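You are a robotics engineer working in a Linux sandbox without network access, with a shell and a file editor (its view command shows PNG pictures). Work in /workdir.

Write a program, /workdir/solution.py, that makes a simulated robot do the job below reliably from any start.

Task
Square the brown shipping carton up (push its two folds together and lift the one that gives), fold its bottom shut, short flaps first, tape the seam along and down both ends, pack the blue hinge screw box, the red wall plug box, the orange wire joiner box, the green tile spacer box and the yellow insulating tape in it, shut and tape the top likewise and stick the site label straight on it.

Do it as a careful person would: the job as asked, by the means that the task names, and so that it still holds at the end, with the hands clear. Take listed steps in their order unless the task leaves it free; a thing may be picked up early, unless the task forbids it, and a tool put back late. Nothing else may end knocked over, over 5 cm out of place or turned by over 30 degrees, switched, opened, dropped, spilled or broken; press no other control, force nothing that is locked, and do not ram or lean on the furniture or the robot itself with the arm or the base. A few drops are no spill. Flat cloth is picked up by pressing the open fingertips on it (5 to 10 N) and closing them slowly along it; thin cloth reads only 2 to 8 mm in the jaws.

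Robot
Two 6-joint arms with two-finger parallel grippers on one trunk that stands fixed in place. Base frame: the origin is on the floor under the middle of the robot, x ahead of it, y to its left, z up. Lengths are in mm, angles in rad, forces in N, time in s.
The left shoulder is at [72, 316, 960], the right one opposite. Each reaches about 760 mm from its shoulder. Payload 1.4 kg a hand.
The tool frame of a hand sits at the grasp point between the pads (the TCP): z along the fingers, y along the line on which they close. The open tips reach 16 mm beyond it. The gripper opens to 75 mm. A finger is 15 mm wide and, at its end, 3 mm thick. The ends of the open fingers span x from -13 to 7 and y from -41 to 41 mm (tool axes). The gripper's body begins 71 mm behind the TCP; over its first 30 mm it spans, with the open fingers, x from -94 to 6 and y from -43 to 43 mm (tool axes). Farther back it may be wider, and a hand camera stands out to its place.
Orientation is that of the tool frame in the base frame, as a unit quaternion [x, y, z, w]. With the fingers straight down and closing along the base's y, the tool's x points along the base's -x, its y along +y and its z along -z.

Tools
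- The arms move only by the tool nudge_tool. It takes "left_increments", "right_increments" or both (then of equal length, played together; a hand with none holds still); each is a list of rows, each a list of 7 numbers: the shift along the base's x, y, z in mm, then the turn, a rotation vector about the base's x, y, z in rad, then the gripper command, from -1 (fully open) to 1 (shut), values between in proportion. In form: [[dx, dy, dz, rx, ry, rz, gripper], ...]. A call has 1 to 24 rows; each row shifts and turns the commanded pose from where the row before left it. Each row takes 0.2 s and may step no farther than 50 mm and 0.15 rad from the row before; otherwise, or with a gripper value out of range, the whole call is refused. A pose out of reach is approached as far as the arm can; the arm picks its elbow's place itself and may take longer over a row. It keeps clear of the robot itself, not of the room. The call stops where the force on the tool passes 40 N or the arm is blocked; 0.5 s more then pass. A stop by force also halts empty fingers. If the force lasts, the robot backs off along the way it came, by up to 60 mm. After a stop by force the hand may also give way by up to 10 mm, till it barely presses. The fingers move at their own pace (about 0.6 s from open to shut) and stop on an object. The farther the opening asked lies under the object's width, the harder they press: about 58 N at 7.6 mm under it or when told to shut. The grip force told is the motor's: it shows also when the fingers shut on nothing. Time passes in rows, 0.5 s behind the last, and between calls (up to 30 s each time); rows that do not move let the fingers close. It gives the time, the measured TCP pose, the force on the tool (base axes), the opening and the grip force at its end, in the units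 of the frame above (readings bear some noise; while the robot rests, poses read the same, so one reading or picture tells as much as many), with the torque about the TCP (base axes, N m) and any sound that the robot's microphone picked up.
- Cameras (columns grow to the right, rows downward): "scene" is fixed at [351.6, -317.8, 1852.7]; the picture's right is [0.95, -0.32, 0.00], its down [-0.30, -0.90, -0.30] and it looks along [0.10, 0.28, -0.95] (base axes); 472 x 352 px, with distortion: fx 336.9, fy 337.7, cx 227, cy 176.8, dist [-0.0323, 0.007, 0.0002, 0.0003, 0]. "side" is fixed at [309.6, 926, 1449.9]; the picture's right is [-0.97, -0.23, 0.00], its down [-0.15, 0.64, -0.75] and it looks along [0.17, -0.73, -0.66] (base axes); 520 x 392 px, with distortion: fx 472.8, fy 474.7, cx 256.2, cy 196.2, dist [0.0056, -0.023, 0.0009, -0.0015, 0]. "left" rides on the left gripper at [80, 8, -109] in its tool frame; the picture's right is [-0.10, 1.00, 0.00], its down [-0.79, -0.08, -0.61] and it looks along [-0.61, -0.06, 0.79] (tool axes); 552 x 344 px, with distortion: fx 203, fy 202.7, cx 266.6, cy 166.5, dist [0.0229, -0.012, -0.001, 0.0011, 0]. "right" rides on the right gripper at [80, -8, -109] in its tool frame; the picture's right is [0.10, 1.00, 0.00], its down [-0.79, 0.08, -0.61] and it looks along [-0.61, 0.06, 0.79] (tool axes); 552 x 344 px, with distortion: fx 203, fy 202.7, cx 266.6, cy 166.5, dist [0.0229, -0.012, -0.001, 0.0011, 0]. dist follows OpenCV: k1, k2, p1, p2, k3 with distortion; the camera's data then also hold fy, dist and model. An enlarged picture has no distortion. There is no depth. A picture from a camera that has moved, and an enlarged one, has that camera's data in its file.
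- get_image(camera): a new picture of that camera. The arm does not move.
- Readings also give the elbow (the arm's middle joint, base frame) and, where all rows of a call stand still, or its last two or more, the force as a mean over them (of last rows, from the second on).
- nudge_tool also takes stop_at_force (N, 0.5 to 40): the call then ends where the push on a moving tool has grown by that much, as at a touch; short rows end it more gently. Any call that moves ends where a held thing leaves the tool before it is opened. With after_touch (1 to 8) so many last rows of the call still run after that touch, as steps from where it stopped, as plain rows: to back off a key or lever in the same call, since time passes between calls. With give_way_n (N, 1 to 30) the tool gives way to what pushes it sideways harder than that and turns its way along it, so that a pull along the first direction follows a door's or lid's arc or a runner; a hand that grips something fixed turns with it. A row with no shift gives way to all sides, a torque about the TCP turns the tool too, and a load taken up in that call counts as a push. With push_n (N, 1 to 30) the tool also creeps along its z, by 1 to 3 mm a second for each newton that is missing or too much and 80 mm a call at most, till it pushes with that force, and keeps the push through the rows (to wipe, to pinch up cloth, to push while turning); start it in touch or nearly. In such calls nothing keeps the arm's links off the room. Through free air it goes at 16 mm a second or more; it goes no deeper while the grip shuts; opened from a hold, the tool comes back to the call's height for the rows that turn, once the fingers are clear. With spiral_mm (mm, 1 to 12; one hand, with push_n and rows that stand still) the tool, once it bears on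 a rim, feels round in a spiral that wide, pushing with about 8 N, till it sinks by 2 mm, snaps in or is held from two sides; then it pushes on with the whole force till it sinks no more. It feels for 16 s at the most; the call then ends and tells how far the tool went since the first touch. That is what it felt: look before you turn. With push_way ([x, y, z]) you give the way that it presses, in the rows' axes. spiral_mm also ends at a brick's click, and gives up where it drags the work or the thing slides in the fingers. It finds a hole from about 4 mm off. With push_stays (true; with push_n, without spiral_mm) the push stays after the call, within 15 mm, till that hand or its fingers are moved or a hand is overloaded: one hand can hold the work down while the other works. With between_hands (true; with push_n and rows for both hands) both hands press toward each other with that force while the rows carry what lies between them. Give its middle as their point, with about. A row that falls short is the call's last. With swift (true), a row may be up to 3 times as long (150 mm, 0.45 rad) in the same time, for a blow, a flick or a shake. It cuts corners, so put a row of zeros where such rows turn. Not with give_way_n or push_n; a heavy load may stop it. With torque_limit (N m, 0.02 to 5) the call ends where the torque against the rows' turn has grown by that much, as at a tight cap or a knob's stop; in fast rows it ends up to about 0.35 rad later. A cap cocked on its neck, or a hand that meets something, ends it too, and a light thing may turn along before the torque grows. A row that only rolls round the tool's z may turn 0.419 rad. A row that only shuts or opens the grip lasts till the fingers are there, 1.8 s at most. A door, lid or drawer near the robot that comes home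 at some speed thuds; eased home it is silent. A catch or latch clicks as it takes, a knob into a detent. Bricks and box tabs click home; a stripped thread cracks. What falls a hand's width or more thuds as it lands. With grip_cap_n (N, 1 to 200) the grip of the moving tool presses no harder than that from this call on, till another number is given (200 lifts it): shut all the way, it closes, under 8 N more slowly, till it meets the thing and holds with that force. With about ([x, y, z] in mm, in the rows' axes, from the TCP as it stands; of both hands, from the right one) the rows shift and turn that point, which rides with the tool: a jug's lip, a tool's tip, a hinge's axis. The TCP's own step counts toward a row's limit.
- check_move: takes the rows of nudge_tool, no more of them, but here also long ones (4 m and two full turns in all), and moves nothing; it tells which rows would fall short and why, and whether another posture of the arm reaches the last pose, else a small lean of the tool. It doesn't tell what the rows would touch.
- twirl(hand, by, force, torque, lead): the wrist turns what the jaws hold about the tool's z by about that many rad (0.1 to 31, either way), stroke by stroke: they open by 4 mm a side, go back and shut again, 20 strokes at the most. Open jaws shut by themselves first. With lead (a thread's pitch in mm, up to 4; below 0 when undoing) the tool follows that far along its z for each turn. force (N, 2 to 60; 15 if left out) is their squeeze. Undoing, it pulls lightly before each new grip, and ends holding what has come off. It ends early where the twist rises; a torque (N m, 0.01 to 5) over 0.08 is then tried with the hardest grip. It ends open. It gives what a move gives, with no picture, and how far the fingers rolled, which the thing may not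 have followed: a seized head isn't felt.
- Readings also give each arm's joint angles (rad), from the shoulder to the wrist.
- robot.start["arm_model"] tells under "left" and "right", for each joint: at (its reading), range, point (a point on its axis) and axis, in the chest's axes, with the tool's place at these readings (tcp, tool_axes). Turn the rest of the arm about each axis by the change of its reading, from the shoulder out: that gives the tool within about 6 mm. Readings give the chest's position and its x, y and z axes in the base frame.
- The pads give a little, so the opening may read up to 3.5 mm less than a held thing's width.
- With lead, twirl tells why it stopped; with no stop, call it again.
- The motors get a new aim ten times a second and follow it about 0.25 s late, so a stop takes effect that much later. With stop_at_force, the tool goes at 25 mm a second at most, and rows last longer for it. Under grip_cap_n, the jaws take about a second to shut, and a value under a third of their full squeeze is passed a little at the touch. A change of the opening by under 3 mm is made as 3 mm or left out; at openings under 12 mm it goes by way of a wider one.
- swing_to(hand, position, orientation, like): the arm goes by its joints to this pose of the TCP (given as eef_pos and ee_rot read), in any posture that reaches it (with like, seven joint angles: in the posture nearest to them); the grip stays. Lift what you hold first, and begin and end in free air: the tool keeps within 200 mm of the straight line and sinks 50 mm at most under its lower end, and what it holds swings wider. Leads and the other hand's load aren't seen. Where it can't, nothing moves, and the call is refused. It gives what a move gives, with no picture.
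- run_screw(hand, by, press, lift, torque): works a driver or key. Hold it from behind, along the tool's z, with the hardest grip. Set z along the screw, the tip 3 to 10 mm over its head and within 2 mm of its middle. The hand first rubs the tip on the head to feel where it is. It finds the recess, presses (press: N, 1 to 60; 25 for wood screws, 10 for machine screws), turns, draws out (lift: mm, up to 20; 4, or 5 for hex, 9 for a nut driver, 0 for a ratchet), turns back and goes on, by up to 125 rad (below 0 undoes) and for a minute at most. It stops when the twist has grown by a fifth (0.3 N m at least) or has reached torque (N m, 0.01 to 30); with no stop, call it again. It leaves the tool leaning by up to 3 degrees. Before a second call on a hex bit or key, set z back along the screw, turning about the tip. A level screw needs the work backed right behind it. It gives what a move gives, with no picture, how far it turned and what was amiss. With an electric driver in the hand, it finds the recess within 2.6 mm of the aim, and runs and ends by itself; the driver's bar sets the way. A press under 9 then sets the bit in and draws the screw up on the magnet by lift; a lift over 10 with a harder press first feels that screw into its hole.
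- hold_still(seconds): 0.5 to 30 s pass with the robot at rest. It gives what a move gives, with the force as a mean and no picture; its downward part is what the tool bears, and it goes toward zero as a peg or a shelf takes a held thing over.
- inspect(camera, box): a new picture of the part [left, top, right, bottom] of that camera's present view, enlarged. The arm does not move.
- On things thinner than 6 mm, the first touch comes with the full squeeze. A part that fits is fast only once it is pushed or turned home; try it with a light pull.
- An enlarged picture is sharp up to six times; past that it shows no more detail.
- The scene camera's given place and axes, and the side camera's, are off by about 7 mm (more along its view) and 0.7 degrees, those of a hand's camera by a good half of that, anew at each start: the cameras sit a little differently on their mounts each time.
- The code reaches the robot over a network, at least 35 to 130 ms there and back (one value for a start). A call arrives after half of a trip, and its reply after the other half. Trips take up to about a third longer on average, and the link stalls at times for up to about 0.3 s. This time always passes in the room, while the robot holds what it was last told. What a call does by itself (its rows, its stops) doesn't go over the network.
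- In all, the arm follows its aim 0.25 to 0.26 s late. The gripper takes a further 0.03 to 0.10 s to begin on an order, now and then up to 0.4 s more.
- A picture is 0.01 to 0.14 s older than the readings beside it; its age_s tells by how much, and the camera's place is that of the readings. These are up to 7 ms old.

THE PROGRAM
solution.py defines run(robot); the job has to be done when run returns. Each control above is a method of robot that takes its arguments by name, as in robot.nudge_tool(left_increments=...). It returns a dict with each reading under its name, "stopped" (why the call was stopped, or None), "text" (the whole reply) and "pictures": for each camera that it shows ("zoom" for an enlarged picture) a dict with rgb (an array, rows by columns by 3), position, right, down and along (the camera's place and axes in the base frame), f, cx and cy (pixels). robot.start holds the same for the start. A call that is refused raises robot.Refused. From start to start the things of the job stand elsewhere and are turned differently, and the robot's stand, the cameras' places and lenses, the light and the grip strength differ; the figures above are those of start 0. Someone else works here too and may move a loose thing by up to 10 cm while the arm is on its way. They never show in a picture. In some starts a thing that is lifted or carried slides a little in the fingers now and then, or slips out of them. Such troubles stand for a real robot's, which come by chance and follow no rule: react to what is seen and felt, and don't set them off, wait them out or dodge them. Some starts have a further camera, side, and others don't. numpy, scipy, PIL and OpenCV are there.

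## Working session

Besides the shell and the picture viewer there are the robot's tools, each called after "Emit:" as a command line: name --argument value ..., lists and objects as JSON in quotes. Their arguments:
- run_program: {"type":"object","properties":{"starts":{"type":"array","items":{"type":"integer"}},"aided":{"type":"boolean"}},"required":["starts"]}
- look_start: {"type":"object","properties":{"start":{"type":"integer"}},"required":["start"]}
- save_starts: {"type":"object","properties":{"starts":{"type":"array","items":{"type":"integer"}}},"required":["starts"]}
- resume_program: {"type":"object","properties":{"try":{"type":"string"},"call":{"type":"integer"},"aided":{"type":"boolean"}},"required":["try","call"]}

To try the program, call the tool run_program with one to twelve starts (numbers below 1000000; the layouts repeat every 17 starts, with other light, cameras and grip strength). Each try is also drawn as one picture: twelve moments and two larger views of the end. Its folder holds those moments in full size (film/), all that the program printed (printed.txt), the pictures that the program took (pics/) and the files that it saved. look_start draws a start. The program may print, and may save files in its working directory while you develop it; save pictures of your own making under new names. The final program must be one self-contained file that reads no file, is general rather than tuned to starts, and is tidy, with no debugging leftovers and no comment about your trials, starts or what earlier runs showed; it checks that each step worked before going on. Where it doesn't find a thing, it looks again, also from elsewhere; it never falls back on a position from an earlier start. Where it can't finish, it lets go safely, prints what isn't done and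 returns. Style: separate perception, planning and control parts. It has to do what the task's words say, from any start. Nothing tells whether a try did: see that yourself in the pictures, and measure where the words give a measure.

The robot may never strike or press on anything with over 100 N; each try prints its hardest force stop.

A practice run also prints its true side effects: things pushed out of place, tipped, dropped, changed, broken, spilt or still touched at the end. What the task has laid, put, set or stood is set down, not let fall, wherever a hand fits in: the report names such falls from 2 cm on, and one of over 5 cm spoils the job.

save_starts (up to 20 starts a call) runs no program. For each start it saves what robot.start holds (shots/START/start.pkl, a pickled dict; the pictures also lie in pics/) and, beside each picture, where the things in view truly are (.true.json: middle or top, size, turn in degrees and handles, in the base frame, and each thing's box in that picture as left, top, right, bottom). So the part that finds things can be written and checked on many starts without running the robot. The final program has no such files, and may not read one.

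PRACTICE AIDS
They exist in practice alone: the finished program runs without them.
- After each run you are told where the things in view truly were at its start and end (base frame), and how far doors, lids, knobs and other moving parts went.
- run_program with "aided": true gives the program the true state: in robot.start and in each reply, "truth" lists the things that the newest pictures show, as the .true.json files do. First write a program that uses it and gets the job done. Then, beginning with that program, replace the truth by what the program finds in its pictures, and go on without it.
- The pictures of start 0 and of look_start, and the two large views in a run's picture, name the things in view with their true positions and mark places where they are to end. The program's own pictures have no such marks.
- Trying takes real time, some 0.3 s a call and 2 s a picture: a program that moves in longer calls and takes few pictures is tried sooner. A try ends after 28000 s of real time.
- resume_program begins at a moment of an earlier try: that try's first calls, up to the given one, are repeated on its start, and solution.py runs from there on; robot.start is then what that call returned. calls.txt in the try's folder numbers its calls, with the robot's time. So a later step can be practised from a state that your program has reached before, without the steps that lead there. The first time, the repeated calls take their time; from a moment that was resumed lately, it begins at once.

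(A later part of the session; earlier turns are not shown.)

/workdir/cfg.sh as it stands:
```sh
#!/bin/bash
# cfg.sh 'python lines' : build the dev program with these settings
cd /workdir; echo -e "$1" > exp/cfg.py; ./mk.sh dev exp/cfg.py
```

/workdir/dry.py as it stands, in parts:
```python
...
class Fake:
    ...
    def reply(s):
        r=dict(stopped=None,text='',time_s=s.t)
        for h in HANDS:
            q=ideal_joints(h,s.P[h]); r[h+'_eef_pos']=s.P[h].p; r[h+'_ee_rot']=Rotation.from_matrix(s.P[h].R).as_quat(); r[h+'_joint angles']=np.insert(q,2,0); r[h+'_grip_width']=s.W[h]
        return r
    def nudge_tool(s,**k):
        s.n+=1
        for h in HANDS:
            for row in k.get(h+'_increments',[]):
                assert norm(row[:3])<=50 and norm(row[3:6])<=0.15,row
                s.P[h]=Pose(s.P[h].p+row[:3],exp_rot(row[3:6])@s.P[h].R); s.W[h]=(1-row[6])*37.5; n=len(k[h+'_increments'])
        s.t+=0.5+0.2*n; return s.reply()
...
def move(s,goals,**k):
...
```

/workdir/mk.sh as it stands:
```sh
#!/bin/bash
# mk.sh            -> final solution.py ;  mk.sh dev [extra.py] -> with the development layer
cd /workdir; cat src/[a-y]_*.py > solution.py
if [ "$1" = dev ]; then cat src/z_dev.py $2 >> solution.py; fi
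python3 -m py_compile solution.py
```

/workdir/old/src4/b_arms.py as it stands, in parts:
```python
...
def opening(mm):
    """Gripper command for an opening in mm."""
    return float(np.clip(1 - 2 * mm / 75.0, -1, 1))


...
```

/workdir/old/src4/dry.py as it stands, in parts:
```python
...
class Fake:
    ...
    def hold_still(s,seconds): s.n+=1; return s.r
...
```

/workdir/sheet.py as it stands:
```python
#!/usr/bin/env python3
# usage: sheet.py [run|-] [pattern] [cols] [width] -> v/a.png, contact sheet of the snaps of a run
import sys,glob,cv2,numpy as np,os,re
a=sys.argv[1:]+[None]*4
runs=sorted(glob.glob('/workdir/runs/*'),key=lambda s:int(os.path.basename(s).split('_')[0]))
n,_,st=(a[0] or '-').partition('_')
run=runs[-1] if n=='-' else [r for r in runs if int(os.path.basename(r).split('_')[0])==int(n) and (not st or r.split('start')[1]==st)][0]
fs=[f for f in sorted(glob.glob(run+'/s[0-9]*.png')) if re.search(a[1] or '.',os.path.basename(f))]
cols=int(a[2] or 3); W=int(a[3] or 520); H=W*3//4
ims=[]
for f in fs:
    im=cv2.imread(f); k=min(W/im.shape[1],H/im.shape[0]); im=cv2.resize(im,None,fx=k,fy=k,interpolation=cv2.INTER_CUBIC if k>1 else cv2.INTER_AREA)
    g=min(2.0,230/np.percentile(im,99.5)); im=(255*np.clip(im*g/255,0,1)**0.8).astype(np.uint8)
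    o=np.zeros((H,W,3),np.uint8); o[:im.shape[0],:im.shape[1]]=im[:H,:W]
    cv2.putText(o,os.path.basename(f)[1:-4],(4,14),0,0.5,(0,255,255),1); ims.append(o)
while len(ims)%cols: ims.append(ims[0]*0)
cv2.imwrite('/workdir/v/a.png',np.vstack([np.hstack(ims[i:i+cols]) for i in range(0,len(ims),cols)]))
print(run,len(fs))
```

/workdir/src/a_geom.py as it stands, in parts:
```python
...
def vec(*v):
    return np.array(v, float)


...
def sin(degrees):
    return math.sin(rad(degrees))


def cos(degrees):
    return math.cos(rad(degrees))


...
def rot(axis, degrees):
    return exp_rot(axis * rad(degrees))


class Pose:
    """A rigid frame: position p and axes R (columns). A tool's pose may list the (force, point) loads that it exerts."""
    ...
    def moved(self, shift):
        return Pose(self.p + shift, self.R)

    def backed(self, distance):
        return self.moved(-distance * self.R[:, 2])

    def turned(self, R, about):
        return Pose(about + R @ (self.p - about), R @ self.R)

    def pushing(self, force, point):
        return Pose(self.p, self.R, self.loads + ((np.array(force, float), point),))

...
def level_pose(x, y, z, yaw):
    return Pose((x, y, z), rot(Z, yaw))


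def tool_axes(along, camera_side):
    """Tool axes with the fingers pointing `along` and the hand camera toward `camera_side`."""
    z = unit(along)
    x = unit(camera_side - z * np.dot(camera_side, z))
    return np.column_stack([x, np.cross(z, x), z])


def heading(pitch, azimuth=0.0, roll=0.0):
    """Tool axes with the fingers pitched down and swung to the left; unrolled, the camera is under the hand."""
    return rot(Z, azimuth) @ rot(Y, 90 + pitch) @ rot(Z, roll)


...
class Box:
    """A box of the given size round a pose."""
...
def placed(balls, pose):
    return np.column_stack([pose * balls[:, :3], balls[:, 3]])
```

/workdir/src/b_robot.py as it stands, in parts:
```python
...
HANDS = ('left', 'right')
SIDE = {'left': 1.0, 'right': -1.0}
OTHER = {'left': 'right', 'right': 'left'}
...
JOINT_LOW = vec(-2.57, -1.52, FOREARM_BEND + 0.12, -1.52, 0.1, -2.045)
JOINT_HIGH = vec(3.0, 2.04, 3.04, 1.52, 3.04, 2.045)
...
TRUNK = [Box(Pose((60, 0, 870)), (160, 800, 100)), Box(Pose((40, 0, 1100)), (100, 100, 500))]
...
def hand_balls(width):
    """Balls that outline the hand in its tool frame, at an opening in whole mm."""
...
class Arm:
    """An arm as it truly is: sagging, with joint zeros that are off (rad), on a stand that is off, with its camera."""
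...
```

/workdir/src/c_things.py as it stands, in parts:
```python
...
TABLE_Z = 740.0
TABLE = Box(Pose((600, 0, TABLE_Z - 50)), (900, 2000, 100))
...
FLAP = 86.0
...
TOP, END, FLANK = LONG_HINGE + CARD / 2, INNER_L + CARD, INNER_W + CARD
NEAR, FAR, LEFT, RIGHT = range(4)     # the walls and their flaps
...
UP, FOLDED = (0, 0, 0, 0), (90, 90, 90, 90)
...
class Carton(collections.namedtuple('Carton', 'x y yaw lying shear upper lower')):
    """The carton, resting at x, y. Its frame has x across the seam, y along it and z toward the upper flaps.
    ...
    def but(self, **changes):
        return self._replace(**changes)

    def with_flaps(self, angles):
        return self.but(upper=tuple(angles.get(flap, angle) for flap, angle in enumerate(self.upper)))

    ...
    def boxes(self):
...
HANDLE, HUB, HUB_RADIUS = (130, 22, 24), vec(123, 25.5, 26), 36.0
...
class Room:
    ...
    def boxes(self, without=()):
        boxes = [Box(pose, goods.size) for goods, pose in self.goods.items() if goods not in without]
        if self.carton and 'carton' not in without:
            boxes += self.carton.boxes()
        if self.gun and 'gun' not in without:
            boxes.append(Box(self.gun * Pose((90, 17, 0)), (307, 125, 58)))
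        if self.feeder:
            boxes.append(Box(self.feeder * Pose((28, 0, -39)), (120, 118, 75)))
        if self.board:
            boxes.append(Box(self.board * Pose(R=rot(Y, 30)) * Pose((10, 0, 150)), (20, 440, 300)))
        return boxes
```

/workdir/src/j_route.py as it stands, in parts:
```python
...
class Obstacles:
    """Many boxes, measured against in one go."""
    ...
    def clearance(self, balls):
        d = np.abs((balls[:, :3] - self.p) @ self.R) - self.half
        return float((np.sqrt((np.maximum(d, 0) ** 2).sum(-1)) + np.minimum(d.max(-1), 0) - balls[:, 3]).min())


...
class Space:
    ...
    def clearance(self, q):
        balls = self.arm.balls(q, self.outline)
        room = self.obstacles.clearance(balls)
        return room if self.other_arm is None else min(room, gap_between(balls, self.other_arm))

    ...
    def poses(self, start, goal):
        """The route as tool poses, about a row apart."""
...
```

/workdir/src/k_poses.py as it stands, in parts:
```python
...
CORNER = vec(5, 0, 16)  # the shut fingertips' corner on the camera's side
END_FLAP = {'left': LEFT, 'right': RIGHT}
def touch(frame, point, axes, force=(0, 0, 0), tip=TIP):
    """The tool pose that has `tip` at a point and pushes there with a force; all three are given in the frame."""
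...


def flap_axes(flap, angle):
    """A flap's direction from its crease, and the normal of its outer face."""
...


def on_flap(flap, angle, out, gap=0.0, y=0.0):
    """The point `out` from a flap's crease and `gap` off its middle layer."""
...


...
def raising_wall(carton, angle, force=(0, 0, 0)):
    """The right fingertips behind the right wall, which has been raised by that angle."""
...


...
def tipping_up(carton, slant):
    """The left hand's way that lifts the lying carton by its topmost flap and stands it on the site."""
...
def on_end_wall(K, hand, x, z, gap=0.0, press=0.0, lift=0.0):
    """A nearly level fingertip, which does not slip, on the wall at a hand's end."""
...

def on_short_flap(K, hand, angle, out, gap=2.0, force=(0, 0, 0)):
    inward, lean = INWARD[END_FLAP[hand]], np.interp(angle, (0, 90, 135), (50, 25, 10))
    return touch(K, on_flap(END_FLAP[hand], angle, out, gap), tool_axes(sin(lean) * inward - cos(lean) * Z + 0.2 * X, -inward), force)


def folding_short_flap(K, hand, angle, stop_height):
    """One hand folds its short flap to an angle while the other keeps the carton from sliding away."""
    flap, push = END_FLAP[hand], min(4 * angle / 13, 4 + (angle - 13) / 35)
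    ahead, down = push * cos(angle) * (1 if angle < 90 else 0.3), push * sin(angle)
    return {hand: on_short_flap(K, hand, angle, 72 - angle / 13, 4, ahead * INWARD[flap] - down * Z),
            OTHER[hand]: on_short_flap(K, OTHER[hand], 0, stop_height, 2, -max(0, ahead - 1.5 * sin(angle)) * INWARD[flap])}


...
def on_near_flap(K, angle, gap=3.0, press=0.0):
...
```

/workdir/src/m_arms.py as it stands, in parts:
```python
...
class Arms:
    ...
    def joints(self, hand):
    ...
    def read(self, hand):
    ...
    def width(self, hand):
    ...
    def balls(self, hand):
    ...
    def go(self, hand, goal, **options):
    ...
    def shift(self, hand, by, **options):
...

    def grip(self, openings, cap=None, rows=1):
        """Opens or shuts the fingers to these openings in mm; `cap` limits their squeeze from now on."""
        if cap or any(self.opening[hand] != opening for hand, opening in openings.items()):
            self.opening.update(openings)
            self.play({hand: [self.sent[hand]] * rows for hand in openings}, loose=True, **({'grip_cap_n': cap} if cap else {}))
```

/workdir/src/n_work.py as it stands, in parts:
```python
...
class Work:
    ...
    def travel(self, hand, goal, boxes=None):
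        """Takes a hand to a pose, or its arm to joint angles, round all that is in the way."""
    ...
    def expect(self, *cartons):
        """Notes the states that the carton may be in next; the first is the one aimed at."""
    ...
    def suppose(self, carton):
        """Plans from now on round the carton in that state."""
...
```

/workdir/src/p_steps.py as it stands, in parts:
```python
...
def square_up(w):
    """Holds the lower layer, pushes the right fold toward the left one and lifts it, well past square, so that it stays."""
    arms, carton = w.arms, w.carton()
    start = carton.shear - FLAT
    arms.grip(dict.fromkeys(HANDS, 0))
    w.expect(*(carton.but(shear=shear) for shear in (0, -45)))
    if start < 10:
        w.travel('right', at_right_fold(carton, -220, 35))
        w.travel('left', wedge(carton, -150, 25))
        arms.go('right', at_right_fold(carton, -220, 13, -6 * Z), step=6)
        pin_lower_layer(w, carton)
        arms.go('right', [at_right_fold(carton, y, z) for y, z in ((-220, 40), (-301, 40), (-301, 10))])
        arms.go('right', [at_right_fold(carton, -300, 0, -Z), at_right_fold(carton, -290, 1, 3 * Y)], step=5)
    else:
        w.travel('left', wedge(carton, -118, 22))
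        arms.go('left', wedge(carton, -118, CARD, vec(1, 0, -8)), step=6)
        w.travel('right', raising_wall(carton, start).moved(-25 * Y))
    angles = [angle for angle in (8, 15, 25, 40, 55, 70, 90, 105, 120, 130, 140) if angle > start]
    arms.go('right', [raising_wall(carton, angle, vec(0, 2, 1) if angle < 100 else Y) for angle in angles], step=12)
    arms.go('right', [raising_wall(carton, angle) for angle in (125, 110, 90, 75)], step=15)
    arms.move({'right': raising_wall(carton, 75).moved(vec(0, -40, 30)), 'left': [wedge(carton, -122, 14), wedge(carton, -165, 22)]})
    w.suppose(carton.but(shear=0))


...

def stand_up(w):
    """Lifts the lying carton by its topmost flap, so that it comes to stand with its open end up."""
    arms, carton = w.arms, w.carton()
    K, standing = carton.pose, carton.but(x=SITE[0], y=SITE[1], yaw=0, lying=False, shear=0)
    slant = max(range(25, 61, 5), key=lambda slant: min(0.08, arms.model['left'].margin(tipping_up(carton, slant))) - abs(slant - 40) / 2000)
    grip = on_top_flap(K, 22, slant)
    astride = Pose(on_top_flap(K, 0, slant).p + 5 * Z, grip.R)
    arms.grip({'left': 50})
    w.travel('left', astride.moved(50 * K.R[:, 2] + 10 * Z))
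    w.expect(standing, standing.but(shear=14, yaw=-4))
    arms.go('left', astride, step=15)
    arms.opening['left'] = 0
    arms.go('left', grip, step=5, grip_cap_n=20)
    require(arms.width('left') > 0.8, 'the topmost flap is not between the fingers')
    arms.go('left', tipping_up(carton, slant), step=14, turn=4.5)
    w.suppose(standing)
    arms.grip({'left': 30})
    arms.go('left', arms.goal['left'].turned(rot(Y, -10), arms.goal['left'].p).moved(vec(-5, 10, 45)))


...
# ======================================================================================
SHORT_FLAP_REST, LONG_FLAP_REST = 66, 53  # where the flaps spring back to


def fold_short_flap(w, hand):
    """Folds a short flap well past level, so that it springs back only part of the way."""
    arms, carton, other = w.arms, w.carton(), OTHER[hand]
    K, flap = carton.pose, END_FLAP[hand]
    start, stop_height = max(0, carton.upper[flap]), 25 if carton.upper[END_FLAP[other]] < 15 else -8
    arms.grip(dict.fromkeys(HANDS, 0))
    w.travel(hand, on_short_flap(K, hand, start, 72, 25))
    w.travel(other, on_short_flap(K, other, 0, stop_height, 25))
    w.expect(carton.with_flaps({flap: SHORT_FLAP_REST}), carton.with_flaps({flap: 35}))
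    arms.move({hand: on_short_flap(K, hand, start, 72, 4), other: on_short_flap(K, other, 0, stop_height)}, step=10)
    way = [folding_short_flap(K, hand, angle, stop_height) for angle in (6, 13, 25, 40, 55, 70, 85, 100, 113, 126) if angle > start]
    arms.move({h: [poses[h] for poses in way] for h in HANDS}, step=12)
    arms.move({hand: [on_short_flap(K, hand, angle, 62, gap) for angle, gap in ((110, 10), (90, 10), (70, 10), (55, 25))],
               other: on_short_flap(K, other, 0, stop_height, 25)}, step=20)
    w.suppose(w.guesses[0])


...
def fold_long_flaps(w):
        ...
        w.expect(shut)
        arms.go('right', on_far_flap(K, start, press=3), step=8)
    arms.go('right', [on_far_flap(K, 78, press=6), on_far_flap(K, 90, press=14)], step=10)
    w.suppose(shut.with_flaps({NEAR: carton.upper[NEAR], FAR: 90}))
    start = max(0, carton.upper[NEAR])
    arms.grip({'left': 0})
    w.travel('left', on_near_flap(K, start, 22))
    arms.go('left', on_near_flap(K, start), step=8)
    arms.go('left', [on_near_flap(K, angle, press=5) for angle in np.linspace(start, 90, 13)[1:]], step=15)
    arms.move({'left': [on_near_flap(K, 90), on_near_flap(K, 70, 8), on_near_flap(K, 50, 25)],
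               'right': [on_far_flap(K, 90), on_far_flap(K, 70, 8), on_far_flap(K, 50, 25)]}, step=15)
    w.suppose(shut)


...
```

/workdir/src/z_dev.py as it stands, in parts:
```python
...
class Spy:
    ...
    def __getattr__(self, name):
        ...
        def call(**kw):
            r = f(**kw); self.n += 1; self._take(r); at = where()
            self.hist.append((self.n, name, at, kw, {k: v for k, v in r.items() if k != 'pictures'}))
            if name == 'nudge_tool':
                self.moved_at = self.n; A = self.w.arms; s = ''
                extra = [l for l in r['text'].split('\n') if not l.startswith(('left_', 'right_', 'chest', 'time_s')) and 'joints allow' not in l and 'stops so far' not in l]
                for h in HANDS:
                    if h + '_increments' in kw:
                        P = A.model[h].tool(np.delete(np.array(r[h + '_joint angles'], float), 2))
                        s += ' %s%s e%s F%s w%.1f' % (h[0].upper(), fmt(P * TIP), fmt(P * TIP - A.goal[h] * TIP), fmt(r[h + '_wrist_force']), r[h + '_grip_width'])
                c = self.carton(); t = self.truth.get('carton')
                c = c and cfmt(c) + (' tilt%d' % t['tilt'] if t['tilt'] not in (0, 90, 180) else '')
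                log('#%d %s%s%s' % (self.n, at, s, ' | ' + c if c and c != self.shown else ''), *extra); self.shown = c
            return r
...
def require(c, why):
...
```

```bash
cd /workdir; ./lg 61 | grep -v carton:4; ./sheet.py 61 . 3 480
```

```text
##### 061_start3
resumed from /workdir/runs/060_start3/ck_242.3_10326.pkl
== 5 folding the bottom's left flap (resume at 102, t=242)
#103 fold_short_flap:5 L(290 513 1065) e(-1 -1 -1) F(0 0 0) w0.0 R(284 -512 1062) e(0 -1 -2) F(0 -1 0) w0.0 | S(436 -15) y1.0 s-2 (0 0 0 1)
#104 fold_short_flap:6 L(437 133 999) e(-1 2 3) F(2 0 1) w0.0
#105 fold_short_flap:7 R(440 -164 949) e(0 -4 1) F(-2 0 -1) w0.0
#106 fold_short_flap:9 L(436 110 998) e(-2 0 2) F(1 1 0) w0.0 R(441 -140 948) e(1 -3 0) F(0 0 0) w0.0 | S(436 -14) y1.0 s-2 (0 0 0 1)
#108 fold_short_flap:11 L(435 103 996) e(-3 -2 1) F(2 1 0) w0.0 R(440 -138 947) e(0 -1 -1) F(3 -2 1) w0.0 | S(436 -14) y1.0 s-2 (0 0 5 1)
#110 fold_short_flap:11 L(434 94 992) e(-4 -2 -1) F(0 4 1) w0.0 R(440 -137 947) e(-1 0 -1) F(0 -4 1) w0.0 | S(436 -14) y1.0 s-2 (0 0 12 3)
#112 fold_short_flap:11 L(430 75 987) e(-8 -7 -1) F(-2 1 -1) w0.0 R(439 -135 947) e(-1 3 -1) F(0 -2 0) w0.0 | S(395 -24) y27.0 s-31 (-1 0 3 3)
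#114 fold_short_flap:11 L(430 60 976) e(-8 -7 -2) F(1 2 2) w0.0 R(438 -133 948) e(-2 4 0) F(0 0 0) w0.0 | S(403 -28) y30.0 s-39 (-1 0 5 3)
#116 fold_short_flap:11 L(428 52 955) e(-11 -3 -10) F(2 0 1) w0.0 R(438 -133 948) e(-2 4 0) F(-1 -1 0) w0.0 | S(408 -39) y36.0 s-45 (-2 0 4 3)
#118 fold_short_flap:11 L(426 50 936) e(-13 3 -13) F(-1 2 1) w0.0 R(439 -137 945) e(-1 0 -3) F(0 0 0) w0.0 | S(417 -49) y43.0 s-48 (-2 0 4 2)
#120 fold_short_flap:11 L(428 47 933) e(-11 3 0) F(-4 4 5) w0.0 R(441 -139 945) e(1 -1 -3) F(0 -1 1) w0.0 | S(418 -55) y44.0 s-52 (-3 0 5 2)
#122 fold_short_flap:11 L(430 45 920) e(-9 1 4) F(-2 4 8) w0.0 R(441 -139 945) e(1 -1 -3) F(0 1 0) w0.0 | S(430 -69) y53.0 s-56 (-2 0 4 1)
#124 fold_short_flap:11 L(430 44 921) e(-8 -5 19) F(-5 5 12) w0.0 R(440 -139 945) e(0 -2 -3) F(0 -1 1) w0.0 | S(430 -71) y53.0 s-58 (-3 0 5 1)
#126 fold_short_flap:11 L(431 45 922) e(-8 -11 32) F(-8 6 16) w0.0 R(440 -139 945) e(0 -2 -3) F(1 -1 0) w0.0 | S(430 -72) y53.0 s-58 (-4 1 6 1)
#128 fold_short_flap:12 L(438 72 975) e(-1 1 -4) F(0 -1 0) w0.0 R(440 -161 945) e(-1 -1 -3) F(0 1 1) w0.0 | S(432 -69) y52.0 s-43 (-1 1 1 1)
   SEEN S(444 -44) y3.7 s-10 (-6 -3 -15 -1)  TRUE S(433 -77) y49.0 s-42 (-1 1 1 1)
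   !! carton seen wrongly
GAVE UP it did not work
/workdir/runs/061_start3 11
```

View /workdir/v/a.png

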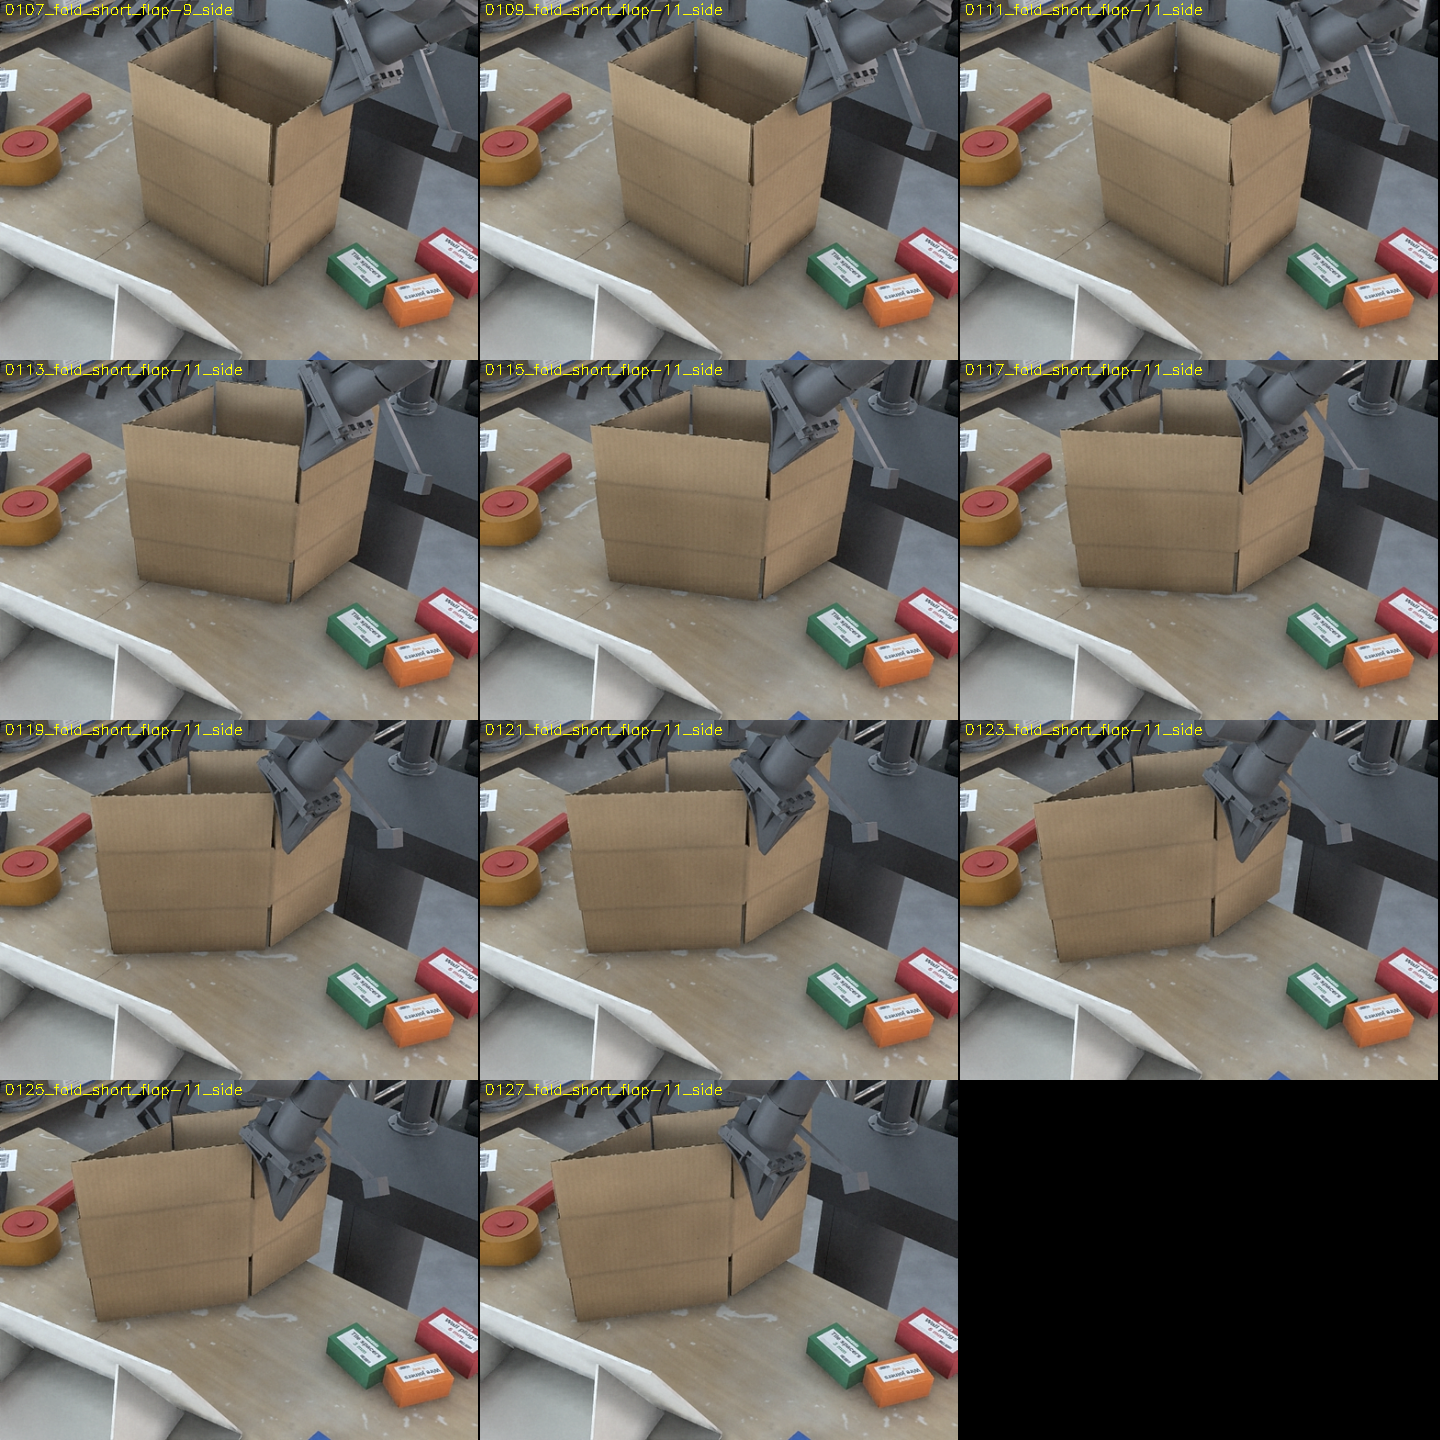

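```bash
cd /workdir; cat > exp/s1.py <<'E'
exec(open('/workdir/exp/offline.py').read())
import sys
A=Arm('left')
def top(K,bend,slant,side,y):
    grip = Pose(on_flap(FAR, 0, FLAP - 14, y=y), tool_axes((0, -sin(slant), -cos(slant)), side*Y))
    return K * grip.turned(rot(Y, bend), on_flap(FAR, 0, 0))
for side in (-1,1):
  for slant in (0,10,20,30,40,50):
    out=[]
    for c in (Carton(480,10,0,True,-5,UP,UP),Carton(500,110,0,True,-5,UP,UP),Carton(450,-30,8,True,-5,UP,UP)):
        on_top_flap=lambda K,b,s:top(K,b,s,side,15)
        P=tipping_up(c,slant); Q=np.array([A.joints(p) for p in P]); m=np.minimum(Q-JOINT_LOW,JOINT_HIGH-Q).min(0)
        g=top(c.pose,22,slant,side,15); astride=Pose(top(c.pose,0,slant,side,15).p+5*Z,g.R)
        B=c.boxes(); rest=Obstacles([b for i,b in enumerate(B) if i!=4]); 
        cl=[Obstacles(B).clearance(A.balls(A.joints(astride),hand_balls(50))), Obstacles([TABLE]+TRUNK).clearance(A.balls(A.joints(astride),hand_balls(50)))]
        s=c.but(x=440,y=-15,yaw=0,lying=False); hb=hand_balls(4); hb=hb[(hb[:,2]<-68)]
        cl.append(Obstacles(s.boxes()).clearance(placed(hb,top(s.pose,0,slant,side,15))))
        out.append('m%.0f(J%d) cl%s'%(100*m.min(),m.argmin()+1,np.round(cl)))
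    print(side,slant,*out)
E
python3 exp/s1.py
```

```text
-1 0 m-46(J4) cl[13. 54. 58.] m-46(J4) cl[13. 63. 58.] m-63(J6) cl[13. 11. 58.]
-1 10 m-27(J4) cl[13. 59. 42.] m-27(J4) cl[13. 55. 42.] m-38(J6) cl[13. 24. 42.]
-1 20 m-16(J4) cl[13. 52. 26.] m-16(J4) cl[13. 50. 26.] m-23(J6) cl[13. 35. 26.]
-1 30 m-13(J3) cl[10. 47. 11.] m-13(J3) cl[10. 51. 11.] m-16(J6) cl[10. 39. 11.]
-1 40 m-7(J6) cl[-3. 49. -1.] m-7(J6) cl[-3. 58. -1.] m-11(J6) cl[-3. 30. -1.]
-1 50 m-9(J6) cl[-6. 58. -8.] m-9(J6) cl[-6. 72. -8.] m-11(J6) cl[-6. 28. -8.]
1 0 m-40(J4) cl[13. 33. 58.] m-40(J4) cl[13. 70. 58.] m-40(J4) cl[13.  2. 58.]
1 10 m-31(J4) cl[13. 38. 57.] m-31(J4) cl[13. 66. 57.] m-31(J4) cl[13.  3. 57.]
1 20 m-23(J4) cl[13. 48. 54.] m-23(J4) cl[13. 58. 54.] m-23(J4) cl[13.  5. 54.]
1 30 m-13(J3) cl[13. 54. 45.] m-13(J3) cl[13. 52. 45.] m-13(J3) cl[13. 12. 45.]
1 40 m-13(J3) cl[13. 46. 33.] m-13(J3) cl[13. 46. 33.] m-13(J3) cl[13. 25. 33.]
1 50 m-1(J3) cl[13. 40. 30.] m-1(J3) cl[13. 43. 30.] m-1(J3) cl[13. 33. 30.]
```

```bash
cd /workdir; cat > exp/s1.py <<'E'
exec(open('/workdir/exp/offline.py').read())
A=Arm('left')
def top(K,bend,slant,y):
    grip = Pose(on_flap(FAR, 0, FLAP - 14, y=y), tool_axes((0, -sin(slant), -cos(slant)), Y))
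    return K * grip.turned(rot(Y, bend), on_flap(FAR, 0, 0))
for y in (15,30):
 for slant in (35,45,55):
  for c in (Carton(480,10,0,True,-5,UP,UP),Carton(500,110,0,True,-5,UP,UP),Carton(450,-30,8,True,-5,UP,UP),Carton(485,-15,0,True,0,UP,FOLDED)):
    out=[]
    for sx in (440,425):
        SITE=vec(sx,c.y)
        on_top_flap=lambda K,b,s:top(K,b,s,y)
        P=tipping_up(c,slant); Q=np.array([A.joints(p) for p in P]); m=np.minimum(Q-JOINT_LOW,JOINT_HIGH-Q)
        out.append(' '.join('%3.0f/%d'%(100*r.min(),r.argmin()+1) for r in m))
    print(y,slant,c[:2],*out,sep=' | ')
E
python3 exp/s1.py
```

```text
15 | 35 | (480, 10) |  44/3  77/3 102/4  63/4  28/4  29/4   9/4 -13/3 |  44/3  76/3 101/4  64/4  31/4  33/4  19/4 -13/3
15 | 35 | (500, 110) |  22/3  60/3  89/6  54/4  20/4  23/4  11/4 -20/4 |  22/3  59/3  90/6  54/4  22/4  25/4  16/4  -4/4
15 | 35 | (450, -30) |  67/3  91/3 101/4  64/4  26/4  26/4 -13/3 -13/3 |  67/3  91/3 101/4  65/4  30/4  31/4  10/4 -13/3
15 | 35 | (485, -15) |  51/3  80/3 108/6  84/4  51/4  55/4  45/4   6/3 |  51/3  79/3 109/6  85/4  55/4  59/4  51/4  36/3
15 | 45 | (480, 10) |  36/3  67/3 104/3  79/4  48/4  49/4  36/4 -13/3 |  36/3  66/3 103/3  80/4  50/4  52/4  42/4  21/4
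15 | 45 | (500, 110) |  19/3  54/3  83/6  63/4  29/4  32/4  22/4   1/4 |  19/3  54/3  84/6  63/4  31/4  35/4  26/4  11/4
15 | 45 | (450, -30) |  55/3  77/3 110/3  84/4  51/4  51/4  36/4 -13/3 |  55/3  77/3 108/3  85/4  54/4  55/4  43/4 -13/3
15 | 45 | (485, -15) |  43/3  70/3 102/3 101/4  72/4  75/4  67/4  49/3 |  43/3  69/3 100/3 102/4  75/4  79/4  72/4  62/4
15 | 55 | (480, 10) |  32/3  59/3  94/3  85/5  68/4  67/5  59/4  39/3 |  32/3  58/3  92/3  86/5  71/4  68/5  63/5  49/4
15 | 55 | (500, 110) |  19/3  51/3  71/5  63/5  38/4  41/4  32/4  15/4 |  19/3  50/3  72/5  64/5  40/4  43/4  36/4  23/4
15 | 55 | (450, -30) |  45/3  66/3  96/3  96/5  75/4  72/5  64/4  27/3 |  45/3  65/3  95/3  98/5  77/5  73/5  68/5  47/3
15 | 55 | (485, -15) |  38/3  63/3  92/3  84/5  70/5  68/5  64/5  60/5 |  38/3  62/3  90/3  86/5  71/5  69/5  65/5  61/5
30 | 35 | (480, 10) |  40/3  73/3 101/4  62/4  28/4  29/4  12/4 -13/3 |  40/3  72/3 101/4  63/4  31/4  33/4  20/4 -13/3
30 | 35 | (500, 110) |  20/3  58/3  85/6  52/4  17/4  20/4   9/4 -22/4 |  20/3  57/3  86/6  52/4  19/4  23/4  14/4  -4/4
30 | 35 | (450, -30) |  61/3  86/3 101/4  65/4  27/4  28/4 -13/3 -13/3 |  61/3  86/3 101/4  65/4  31/4  32/4  15/4 -13/3
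30 | 35 | (485, -15) |  46/3  76/3 106/6  84/4  52/4  55/4  46/4  21/3 |  46/3  75/3 107/6  85/4  55/4  59/4  52/4  39/4
30 | 45 | (480, 10) |  32/3  64/3 102/3  78/4  46/4  47/4  35/4 -13/3 |  32/3  63/3 100/3  78/4  48/4  51/4  40/4  21/4
30 | 45 | (500, 110) |  17/3  53/3  79/6  59/4  25/4  28/4  19/4  -2/4 |  17/3  53/3  80/6  59/4  27/4  31/4  23/4   8/4
30 | 45 | (450, -30) |  49/3  73/3 106/3  83/4  50/4  51/4  36/4 -13/3 |  49/3  72/3 104/3  84/4  53/4  54/4  43/4   3/3
30 | 45 | (485, -15) |  38/3  66/3  99/3 100/4  70/4  74/4  66/4  54/3 |  38/3  66/3  97/3 101/4  74/4  78/4  71/4  62/4
30 | 55 | (480, 10) |  28/3  56/3  91/3  81/5  65/4  65/5  56/4  38/4 |  28/3  56/3  90/3  83/5  67/4  66/5  60/4  46/4
30 | 55 | (500, 110) |  18/3  51/3  66/5  60/5  32/4  35/4  26/4  10/4 |  18/3  50/3  67/5  60/5  33/4  37/4  30/4  17/4
30 | 55 | (450, -30) |  39/3  61/3  93/3  94/5  73/4  70/5  63/4  33/3 |  39/3  61/3  91/3  95/5  75/5  71/5  66/5  51/3
30 | 55 | (485, -15) |  34/3  59/3  90/3  82/5  68/5  66/5  63/5  59/5 |  34/3  58/3  87/3  83/5  69/5  67/5  63/5  60/5
```

```bash
cd /workdir; cat > rep.py <<'E'
"""helpers for editing the sources"""
import re
def sub(f,a,b,n=1):
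    p='/workdir/src/'+f; s=open(p).read(); assert s.count(a)>=1,('missing',a); assert n==0 or s.count(a)==n,('count',s.count(a),a); open(p,'w').write(s.replace(a,b))
def fn(f,name,new):
    """replaces a top-level function or class"""
    p='/workdir/src/'+f; s=open(p).read(); m=re.search(r'^(def|class) %s\b.*?(?=^\n\n\S|\Z)'%name,s,re.S|re.M); assert m,name
    new=new.strip('\n'); open(p,'w').write(s[:m.start()]+(new+'\n'+s[m.end():] if new else s[m.end():].lstrip('\n')))
def meth(f,name,new):
    p='/workdir/src/'+f; s=open(p).read(); ms=list(re.finditer(r'^    def %s\(.*?(?=^\n    def |^\n    @|^\n\n\S|\Z)'%name,s,re.S|re.M)); assert len(ms)==1,name; m=ms[0]
    new=new.strip('\n'); open(p,'w').write(s[:m.start()]+(new+'\n'+s[m.end():] if new else s[m.end()+1:]))
E
python3 - <<'E'
from rep import *
fn('k_poses.py','on_top_flap','''
def on_top_flap(K, bend=0.0):
    """The left hand's grip on the lying carton's topmost flap, which the carton's weight bends by that angle."""
    grip = Pose(on_flap(FAR, 0, FLAP - 20, y=15), tool_axes((0, -sin(55), -cos(55)), Y))
    return K * grip.turned(rot(Y, bend), on_flap(FAR, 0, 0))
''')
fn('k_poses.py','tipping_up','''
def tipping_up(carton):
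    """The left hand's way that lifts the lying carton by its topmost flap and stands it on the site."""
    K, edge, path = carton.pose, vec(-FLANK, 0, -carton.depth), []
    for angle, lift, t in ((5, 5, 0), (15, 15, 0.1), (30, 15, 0.4), (45, 15, 0.7), (60, 15, 1), (70, 10, 1), (80, 4, 1), (90, 0, 1)):
        R = rot(Z, (1 - t) * carton.yaw) @ rot(Y, angle - 90)
        foot = (1 - t) * (K * edge) + t * vec(SITE[0] - FLANK, SITE[1], 0)
        hand = on_top_flap(Pose(vec(*foot[:2], TABLE_Z + lift) - R @ edge, R), 8 * cos(angle))
        path.append(hand.pushing(1.2 * Z if lift else 0 * Z, hand.p))
    return path
''')
fn('k_poses.py','on_short_flap','''
def on_short_flap(K, hand, angle, gap=2.0, push=0.0):
    """A fingertip on the short flap at a hand's end; it stays nearly level, so as not to slip, while the flap is steep."""
    flap, pitch = END_FLAP[hand], np.interp(angle, (0, 45, 70, 90, 120), (8, 12, 40, 60, 75))
    force = -push * (flap_axes(flap, min(angle, 90))[1] + 0.3 * Z)
    return touch(K, on_flap(flap, angle, 70 - angle / 13, gap), heading(pitch, -72 * SIDE[hand]), force, CORNER)
''')
fn('k_poses.py','folding_short_flap','''
def folding_short_flap(K, hand, angle):
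    """One hand folds its short flap to an angle while the other keeps the carton from sliding away."""
    push = min(1 + angle / 4, 3.8 + angle / 60)
    return {hand: on_short_flap(K, hand, angle, push=push), OTHER[hand]: on_end_wall(K, OTHER[hand], 0, 35, press=max(0, push * cos(angle)))}
''')
fn('p_steps.py','fold_short_flap','''
def fold_short_flap(w, hand):
    """Folds a short flap past level, so that it springs back only part of the way."""
    arms, carton, other = w.arms, w.carton(), OTHER[hand]
    K, flap = carton.pose, END_FLAP[hand]
    start = max(0, carton.upper[flap])
    arms.grip(dict.fromkeys(HANDS, 0))
    w.travel(hand, on_short_flap(K, hand, start, 25))
    w.travel(other, on_end_wall(K, other, 0, 35, gap=25))
    w.expect(carton.with_flaps({flap: SHORT_FLAP_REST}), carton.with_flaps({flap: 30}))
    way = [folding_short_flap(K, hand, angle) for angle in (start, 6, 13, 25, 35, 45, 58, 70, 85, 100, 112) if angle >= start]
    arms.move({h: [poses[h] for poses in way] for h in HANDS}, step=10)
    arms.move({hand: [on_short_flap(K, hand, angle, gap) for angle, gap in ((100, 8), (85, 8), (70, 10), (55, 25))],
               other: on_end_wall(K, other, 0, 35, gap=25)}, step=20)
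    w.suppose(w.guesses[0])
''')
sub('p_steps.py','carton.upper[END_FLAP[hand]] > 55','carton.upper[END_FLAP[hand]] > 48')
sub('p_steps.py','SHORT_FLAP_REST, LONG_FLAP_REST = 66, 53','SHORT_FLAP_REST, LONG_FLAP_REST = 58, 52')
fn('p_steps.py','stand_up','''
def stand_up(w):
    """Lifts the lying carton by its topmost flap, so that it comes to stand with its open end up."""
    arms, carton = w.arms, w.carton()
    K, standing = carton.pose, carton.but(x=SITE[0], y=SITE[1], yaw=0, lying=False)
    grip = on_top_flap(K)
    arms.grip({'left': 40})
    w.travel('left', grip.moved(55 * K.R[:, 2]))
    w.expect(standing)
    arms.go('left', grip, step=15)
    arms.grip({'left': 0}, cap=25, rows=3)
    require(1 < arms.width('left') < 8, 'the topmost flap is not between the fingers')
    arms.go('left', tipping_up(carton), step=14, turn=4.5)
    w.suppose(standing)
    arms.grip({'left': 30})
    arms.shift('left', vec(-5, 30, 45))
''')
sub('p_steps.py',"""    arms.go('right', [raising_wall(carton, angle) for angle in (125, 110, 90, 75)], step=15)""","""    arms.wait(4)
    arms.go('right', [raising_wall(carton, angle) for angle in (125, 110, 90, 75)], step=15)""")
sub('p_steps.py',"on_near_flap(K, angle, press=5)","on_near_flap(K, angle, press=5 + angle / 20)")
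sub('m_arms.py',"    def grip(self,","""    def wait(self, seconds):
        self.reply = self.robot.hold_still(seconds=seconds)

    def grip(self,""")
sub('z_dev.py',"if name == 'nudge_tool':","if name in ('nudge_tool', 'hold_still'):")
E
./dry.py 8 0 3 12 -s 1 10; ./cfg.sh "LAST_STEP=10; ASSIST={'carton'}"
```

```text
== layout 8 calls 18 robot 46 s cpu 1
2 square_up:107 ro 1
2 square_up:108 ro -2
FAIL standing it bottom up: lant - 40) / 2000)
  File "/workdir/src/p_steps.py", line 128, in <lambda>
    slant = max(range(25, 61, 5), key=lambda slant: min(0.08, arms.model['left'].margin(tipping_up(carton, slant))) - abs(slant - 40) / 2000)
                                                                                        ~~~~~~~~~~^^^^^^^^^^^^^^^
TypeError: tipping_up() takes 1 positional argument but 2 were given

== layout 0 calls 25 robot 68 s cpu 2
2 square_up:107 ro -8
2 square_up:108 ro -11
FAIL standing it bottom up: lant - 40) / 2000)
  File "/workdir/src/p_steps.py", line 128, in <lambda>
    slant = max(range(25, 61, 5), key=lambda slant: min(0.08, arms.model['left'].margin(tipping_up(carton, slant))) - abs(slant - 40) / 2000)
                                                                                        ~~~~~~~~~~^^^^^^^^^^^^^^^
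TypeError: tipping_up() takes 1 positional argument but 2 were given

== layout 3 calls 25 robot 68 s cpu 3
2 square_up:107 ro -4
2 square_up:108 ro -6
FAIL standing it bottom up: lant - 40) / 2000)
  File "/workdir/src/p_steps.py", line 128, in <lambda>
    slant = max(range(25, 61, 5), key=lambda slant: min(0.08, arms.model['left'].margin(tipping_up(carton, slant))) - abs(slant - 40) / 2000)
                                                                                        ~~~~~~~~~~^^^^^^^^^^^^^^^
TypeError: tipping_up() takes 1 positional argument but 2 were given

== layout 12 calls 24 robot 66 s cpu 4
2 square_up:107 ro -11
2 square_up:108 ro -14
FAIL standing it bottom up: lant - 40) / 2000)
  File "/workdir/src/p_steps.py", line 128, in <lambda>
    slant = max(range(25, 61, 5), key=lambda slant: min(0.08, arms.model['left'].margin(tipping_up(carton, slant))) - abs(slant - 40) / 2000)
                                                                                        ~~~~~~~~~~^^^^^^^^^^^^^^^
TypeError: tipping_up() takes 1 positional argument but 2 were given
Traceback (most recent call last):
  File "<stdin>", line 48, in <module>
  File "/workdir/rep.py", line 4, in sub
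    p='/workdir/src/'+f; s=open(p).read(); assert s.count(a)>=1,('missing',a); assert n==0 or s.count(a)==n,('count',s.count(a),a); open(p,'w').write(s.replace(a,b))
                                                  ^^^^^^^^^^^^^
AssertionError: ('missing', 'carton.upper[END_FLAP[hand]] > 55')
```

```bash
cd /workdir; python3 - <<'E'
from rep import *
sub('p_steps.py','.upper[END_FLAP[hand]] > 55','.upper[END_FLAP[hand]] > 48')
sub('p_steps.py','SHORT_FLAP_REST, LONG_FLAP_REST = 66, 53','SHORT_FLAP_REST, LONG_FLAP_REST = 58, 52')
fn('p_steps.py','stand_up','''
def stand_up(w):
    """Lifts the lying carton by its topmost flap, so that it comes to stand with its open end up."""
    arms, carton = w.arms, w.carton()
    K, standing = carton.pose, carton.but(x=SITE[0], y=SITE[1], yaw=0, lying=False)
    grip = on_top_flap(K)
    arms.grip({'left': 40})
    w.travel('left', grip.moved(55 * K.R[:, 2]))
    w.expect(standing)
    arms.go('left', grip, step=15)
    arms.grip({'left': 0}, cap=25, rows=3)
    require(1 < arms.width('left') < 8, 'the topmost flap is not between the fingers')
    arms.go('left', tipping_up(carton), step=14, turn=4.5)
    w.suppose(standing)
    arms.grip({'left': 30})
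    arms.shift('left', vec(-5, 30, 45))
''')
sub('p_steps.py',"""    arms.go('right', [raising_wall(carton, angle) for angle in (125, 110, 90, 75)], step=15)""","""    arms.wait(4)
    arms.go('right', [raising_wall(carton, angle) for angle in (125, 110, 90, 75)], step=15)""")
sub('p_steps.py',"on_near_flap(K, angle, press=5)","on_near_flap(K, angle, press=5 + angle / 20)")
sub('m_arms.py',"    def grip(self,","""    def wait(self, seconds):
        self.reply = self.robot.hold_still(seconds=seconds)

    def grip(self,""")
sub('z_dev.py',"if name == 'nudge_tool':","if name in ('nudge_tool', 'hold_still'):")
sub('c_things.py',"""            boxes.append(Box(self.gun * Pose((90, 17, 0)), (307, 125, 58)))
""","""            boxes += [Box(self.gun, HANDLE), Box(self.gun * Pose((152, -14, 0)), (182, 66, 58))]
            boxes += [Box(self.gun * level_pose(*HUB[:2], 0, yaw), (110, 44, 58)) for yaw in (0, 45, 90, 135)]
""")
s=open('dry.py').read()
s=s.replace("    def nudge_tool(","    def hold_still(s,seconds): s.t+=seconds; return s.reply()\n    def nudge_tool(")
open('dry.py','w').write(s)
E
./dry.py 8 0 3 12 6 -s 1 10; ./cfg.sh "LAST_STEP=10; ASSIST={'carton'}"
```

```text
== layout 8 calls 63 robot 174 s cpu 6
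3 stand_up:131 lm4 -55 lo -45 lc -25
3 stand_up:133 lm4 -39 lo -8
9 fold_long_flaps:244 rc -8
9 fold_long_flaps:267 lc -13
9 fold_long_flaps:268 lc -13
== layout 0 calls 26 robot 72 s cpu 18
FAIL standing it bottom up: no free way for the left arm
== layout 3 calls 70 robot 195 s cpu 7
3 stand_up:131 lm4 -51 lo -45 lc -30
3 stand_up:133 lm4 -36 lo -3
9 fold_long_flaps:244 rc -8
9 fold_long_flaps:267 lc -13
9 fold_long_flaps:268 lc -13
== layout 12 calls 25 robot 71 s cpu 19
2 square_up:107 ro -11
2 square_up:108 ro -12
FAIL standing it bottom up: no free way for the left arm
== layout 6 calls 69 robot 193 s cpu 7
2 square_up:104 lo 4
2 pin_lower_layer:81 lo -0
2 pin_lower_layer:84 lo 3
2 square_up:107 ro -11
2 square_up:108 ro -12
2 square_up:114 ro 2
2 square_up:117 lo -11
3 carton:44 lo -4
3 stand_up:131 lm4 -79 lo -45 lc -23
3 stand_up:133 lm4 -52 lo -18
9 fold_long_flaps:244 rc -8
9 fold_long_flaps:267 lc -13
9 fold_long_flaps:268 lc -13
```

```bash
cd /workdir; cat > exp/s1.py <<'E'
exec(open('/workdir/exp/offline.py').read())
A=Arm('left')
def top(K,bend,slant,y):
    grip = Pose(on_flap(FAR, 0, FLAP - 20, y=y), tool_axes((0, -sin(slant), -cos(slant)), Y))
    return K * grip.turned(rot(Y, bend), on_flap(FAR, 0, 0))
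O=Obstacles(TRUNK+[TABLE])
for y in (15,):
 for slant in (40,48,55):
  for bend in (5,10,15,22):
    out=[]
    for c in (Carton(480,10,0,True,-5,UP,UP),Carton(500,110,0,True,-5,UP,UP),Carton(450,-30,8,True,-5,UP,UP),Carton(460,50,-8,True,0,UP,UP)):
        g=top(c.pose,bend,slant,y); a=Pose(top(c.pose,0,slant,y).p,g.R)
        r=[]
        for P in (a,a.backed(60)):
            q=A.joints(P); m=np.minimum(q-JOINT_LOW,JOINT_HIGH-q); r.append('%3.0f/%d %3.0f'%(100*m.min(),m.argmin()+1,O.clearance(A.balls(q,hand_balls(40)))))
        out.append(' '.join(r))
    print(slant,bend,*out,sep=' | ')
E
python3 exp/s1.py
```

```text
40 | 5 | -12/4 -10 -32/4 -22 | -38/4 -10 -84/4 -23 |   8/4 -23  -1/4 -22 | -43/4 -24 -103/4 -22
40 | 10 |   6/4   3  -3/4   1 | -13/4   3 -31/4  -0 |  25/4  -4  23/4 -10 | -17/4  -6 -39/4   0
40 | 15 |  24/4  19   9/3  21 |   8/3  19 -13/3  22 |  42/4  15  35/3  -6 |   4/3  12 -17/3  22
40 | 22 |  34/3  43  15/3  45 |  13/3  44  -3/3  52 |  56/3  29  39/3   1 |   9/3  37  -6/3  42
48 | 5 | -19/4  -5 -43/4 -25 | -40/4  -4 -80/4 -24 |  -1/4 -24 -15/4 -23 | -46/4 -19 -96/4 -24
48 | 10 |  -2/4   5 -16/4  -4 | -17/4   6 -34/4  -3 |  14/4  -8   6/4  -7 | -22/4  -6 -42/4  -3
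48 | 15 |  15/4  18   3/3  15 |   6/4  20 -12/3  17 |  29/4   9  24/3   8 |   4/4  11 -16/3  18
48 | 22 |  30/3  39   9/3  43 |  12/3  42  -3/3  46 |  47/3  32  27/3  22 |   8/3  34  -6/3  46
55 | 5 | -23/4   2 -49/4 -27 | -39/4   4 -65/4 -25 |  -8/4 -21 -27/4 -26 | -44/4 -11 -76/4 -25
55 | 10 |  -8/4   9 -24/4  -9 | -18/4  12 -28/4  -5 |   5/4  -9  -7/4  -9 | -23/4  -1 -34/4  -5
55 | 15 |   8/4  20   2/3  10 |   3/4  24  -7/3  15 |  18/4   5  12/4   6 |   0/4  13 -11/3  14
55 | 22 |  27/3  38   6/3  35 |  13/3  43  -0/3  43 |  36/4  25  19/3  26 |   9/3  34  -3/3  42
```

```bash
cd /workdir; python3 - <<'E'
from rep import *
sub('k_poses.py',"""def on_top_flap(K, bend=0.0):
    \"\"\"The left hand's grip on the lying carton's topmost flap, which the carton's weight bends by that angle.\"\"\"
    grip = Pose(on_flap(FAR, 0, FLAP - 20, y=15), tool_axes((0, -sin(55), -cos(55)), Y))""","""def on_top_flap(K, bend):
    \"\"\"The left hand's grip on the lying carton's topmost flap, which is bent up by that angle.\"\"\"
    grip = Pose(on_flap(FAR, 0, FLAP - 18), tool_axes((0, -sin(52), -cos(52)), Y))""")
sub('k_poses.py',"((5, 5, 0), (15, 15, 0.1), (30","((9, 2, 0), (18, 8, 0), (30")
sub('k_poses.py',"8 * cos(angle))","max(25 - angle, 8 * cos(angle)))")
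sub('p_steps.py',"""    grip = on_top_flap(K)
    arms.grip({'left': 40})
    w.travel('left', grip.moved(55 * K.R[:, 2]))
    w.expect(standing)
    arms.go('left', grip, step=15)
    arms.grip({'left': 0}, cap=25, rows=3)
""","""    grip = on_top_flap(K, 25)
    astride = Pose(on_top_flap(K, 0).p + 3 * Z, grip.R)
    arms.grip({'left': 44})
    w.travel('left', astride.moved(42 * K.R[:, 2] + 14 * Z))
    w.expect(standing)
    arms.go('left', astride, step=15)
    arms.grip({'left': 18}, cap=25)
    arms.opening['left'] = 0
    arms.go('left', [grip] * 4, step=5)
""")
sub('p_steps.py',"1 < arms.width('left') < 8","1 < arms.width('left') < 12")
E
./dry.py 8 0 3 12 6 4 16 -s 1 4; ./cfg.sh "LAST_STEP=10; ASSIST={'carton'}"
```

```text
== layout 8 calls 29 robot 75 s cpu 2
3 stand_up:142 lm3 -13
4 carton:44 lm3 -6
== layout 0 calls 36 robot 97 s cpu 6
3 stand_up:142 lm3 -13
4 carton:44 lm3 -6
== layout 3 calls 36 robot 97 s cpu 3
3 stand_up:142 lm3 -13
4 carton:44 lm3 -6
== layout 12 calls 25 robot 71 s cpu 18
2 square_up:107 ro -11
2 square_up:108 ro -12
FAIL standing it bottom up: no free way for the left arm
== layout 6 calls 35 robot 93 s cpu 4
2 square_up:104 lo 4
2 pin_lower_layer:81 lo -0
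2 pin_lower_layer:84 lo 3
2 square_up:107 ro -11
2 square_up:108 ro -12
2 square_up:114 ro 2
2 square_up:117 lo -11
3 carton:44 lo -4
3 stand_up:142 lm3 -13
4 carton:44 lm3 -6
== layout 4 calls 36 robot 98 s cpu 7
3 stand_up:132 lm3 1
3 stand_up:142 lm3 -13
4 carton:44 lm3 -6
== layout 16 calls 35 robot 96 s cpu 4
3 stand_up:142 lm3 -13
4 carton:44 lm3 -6
```

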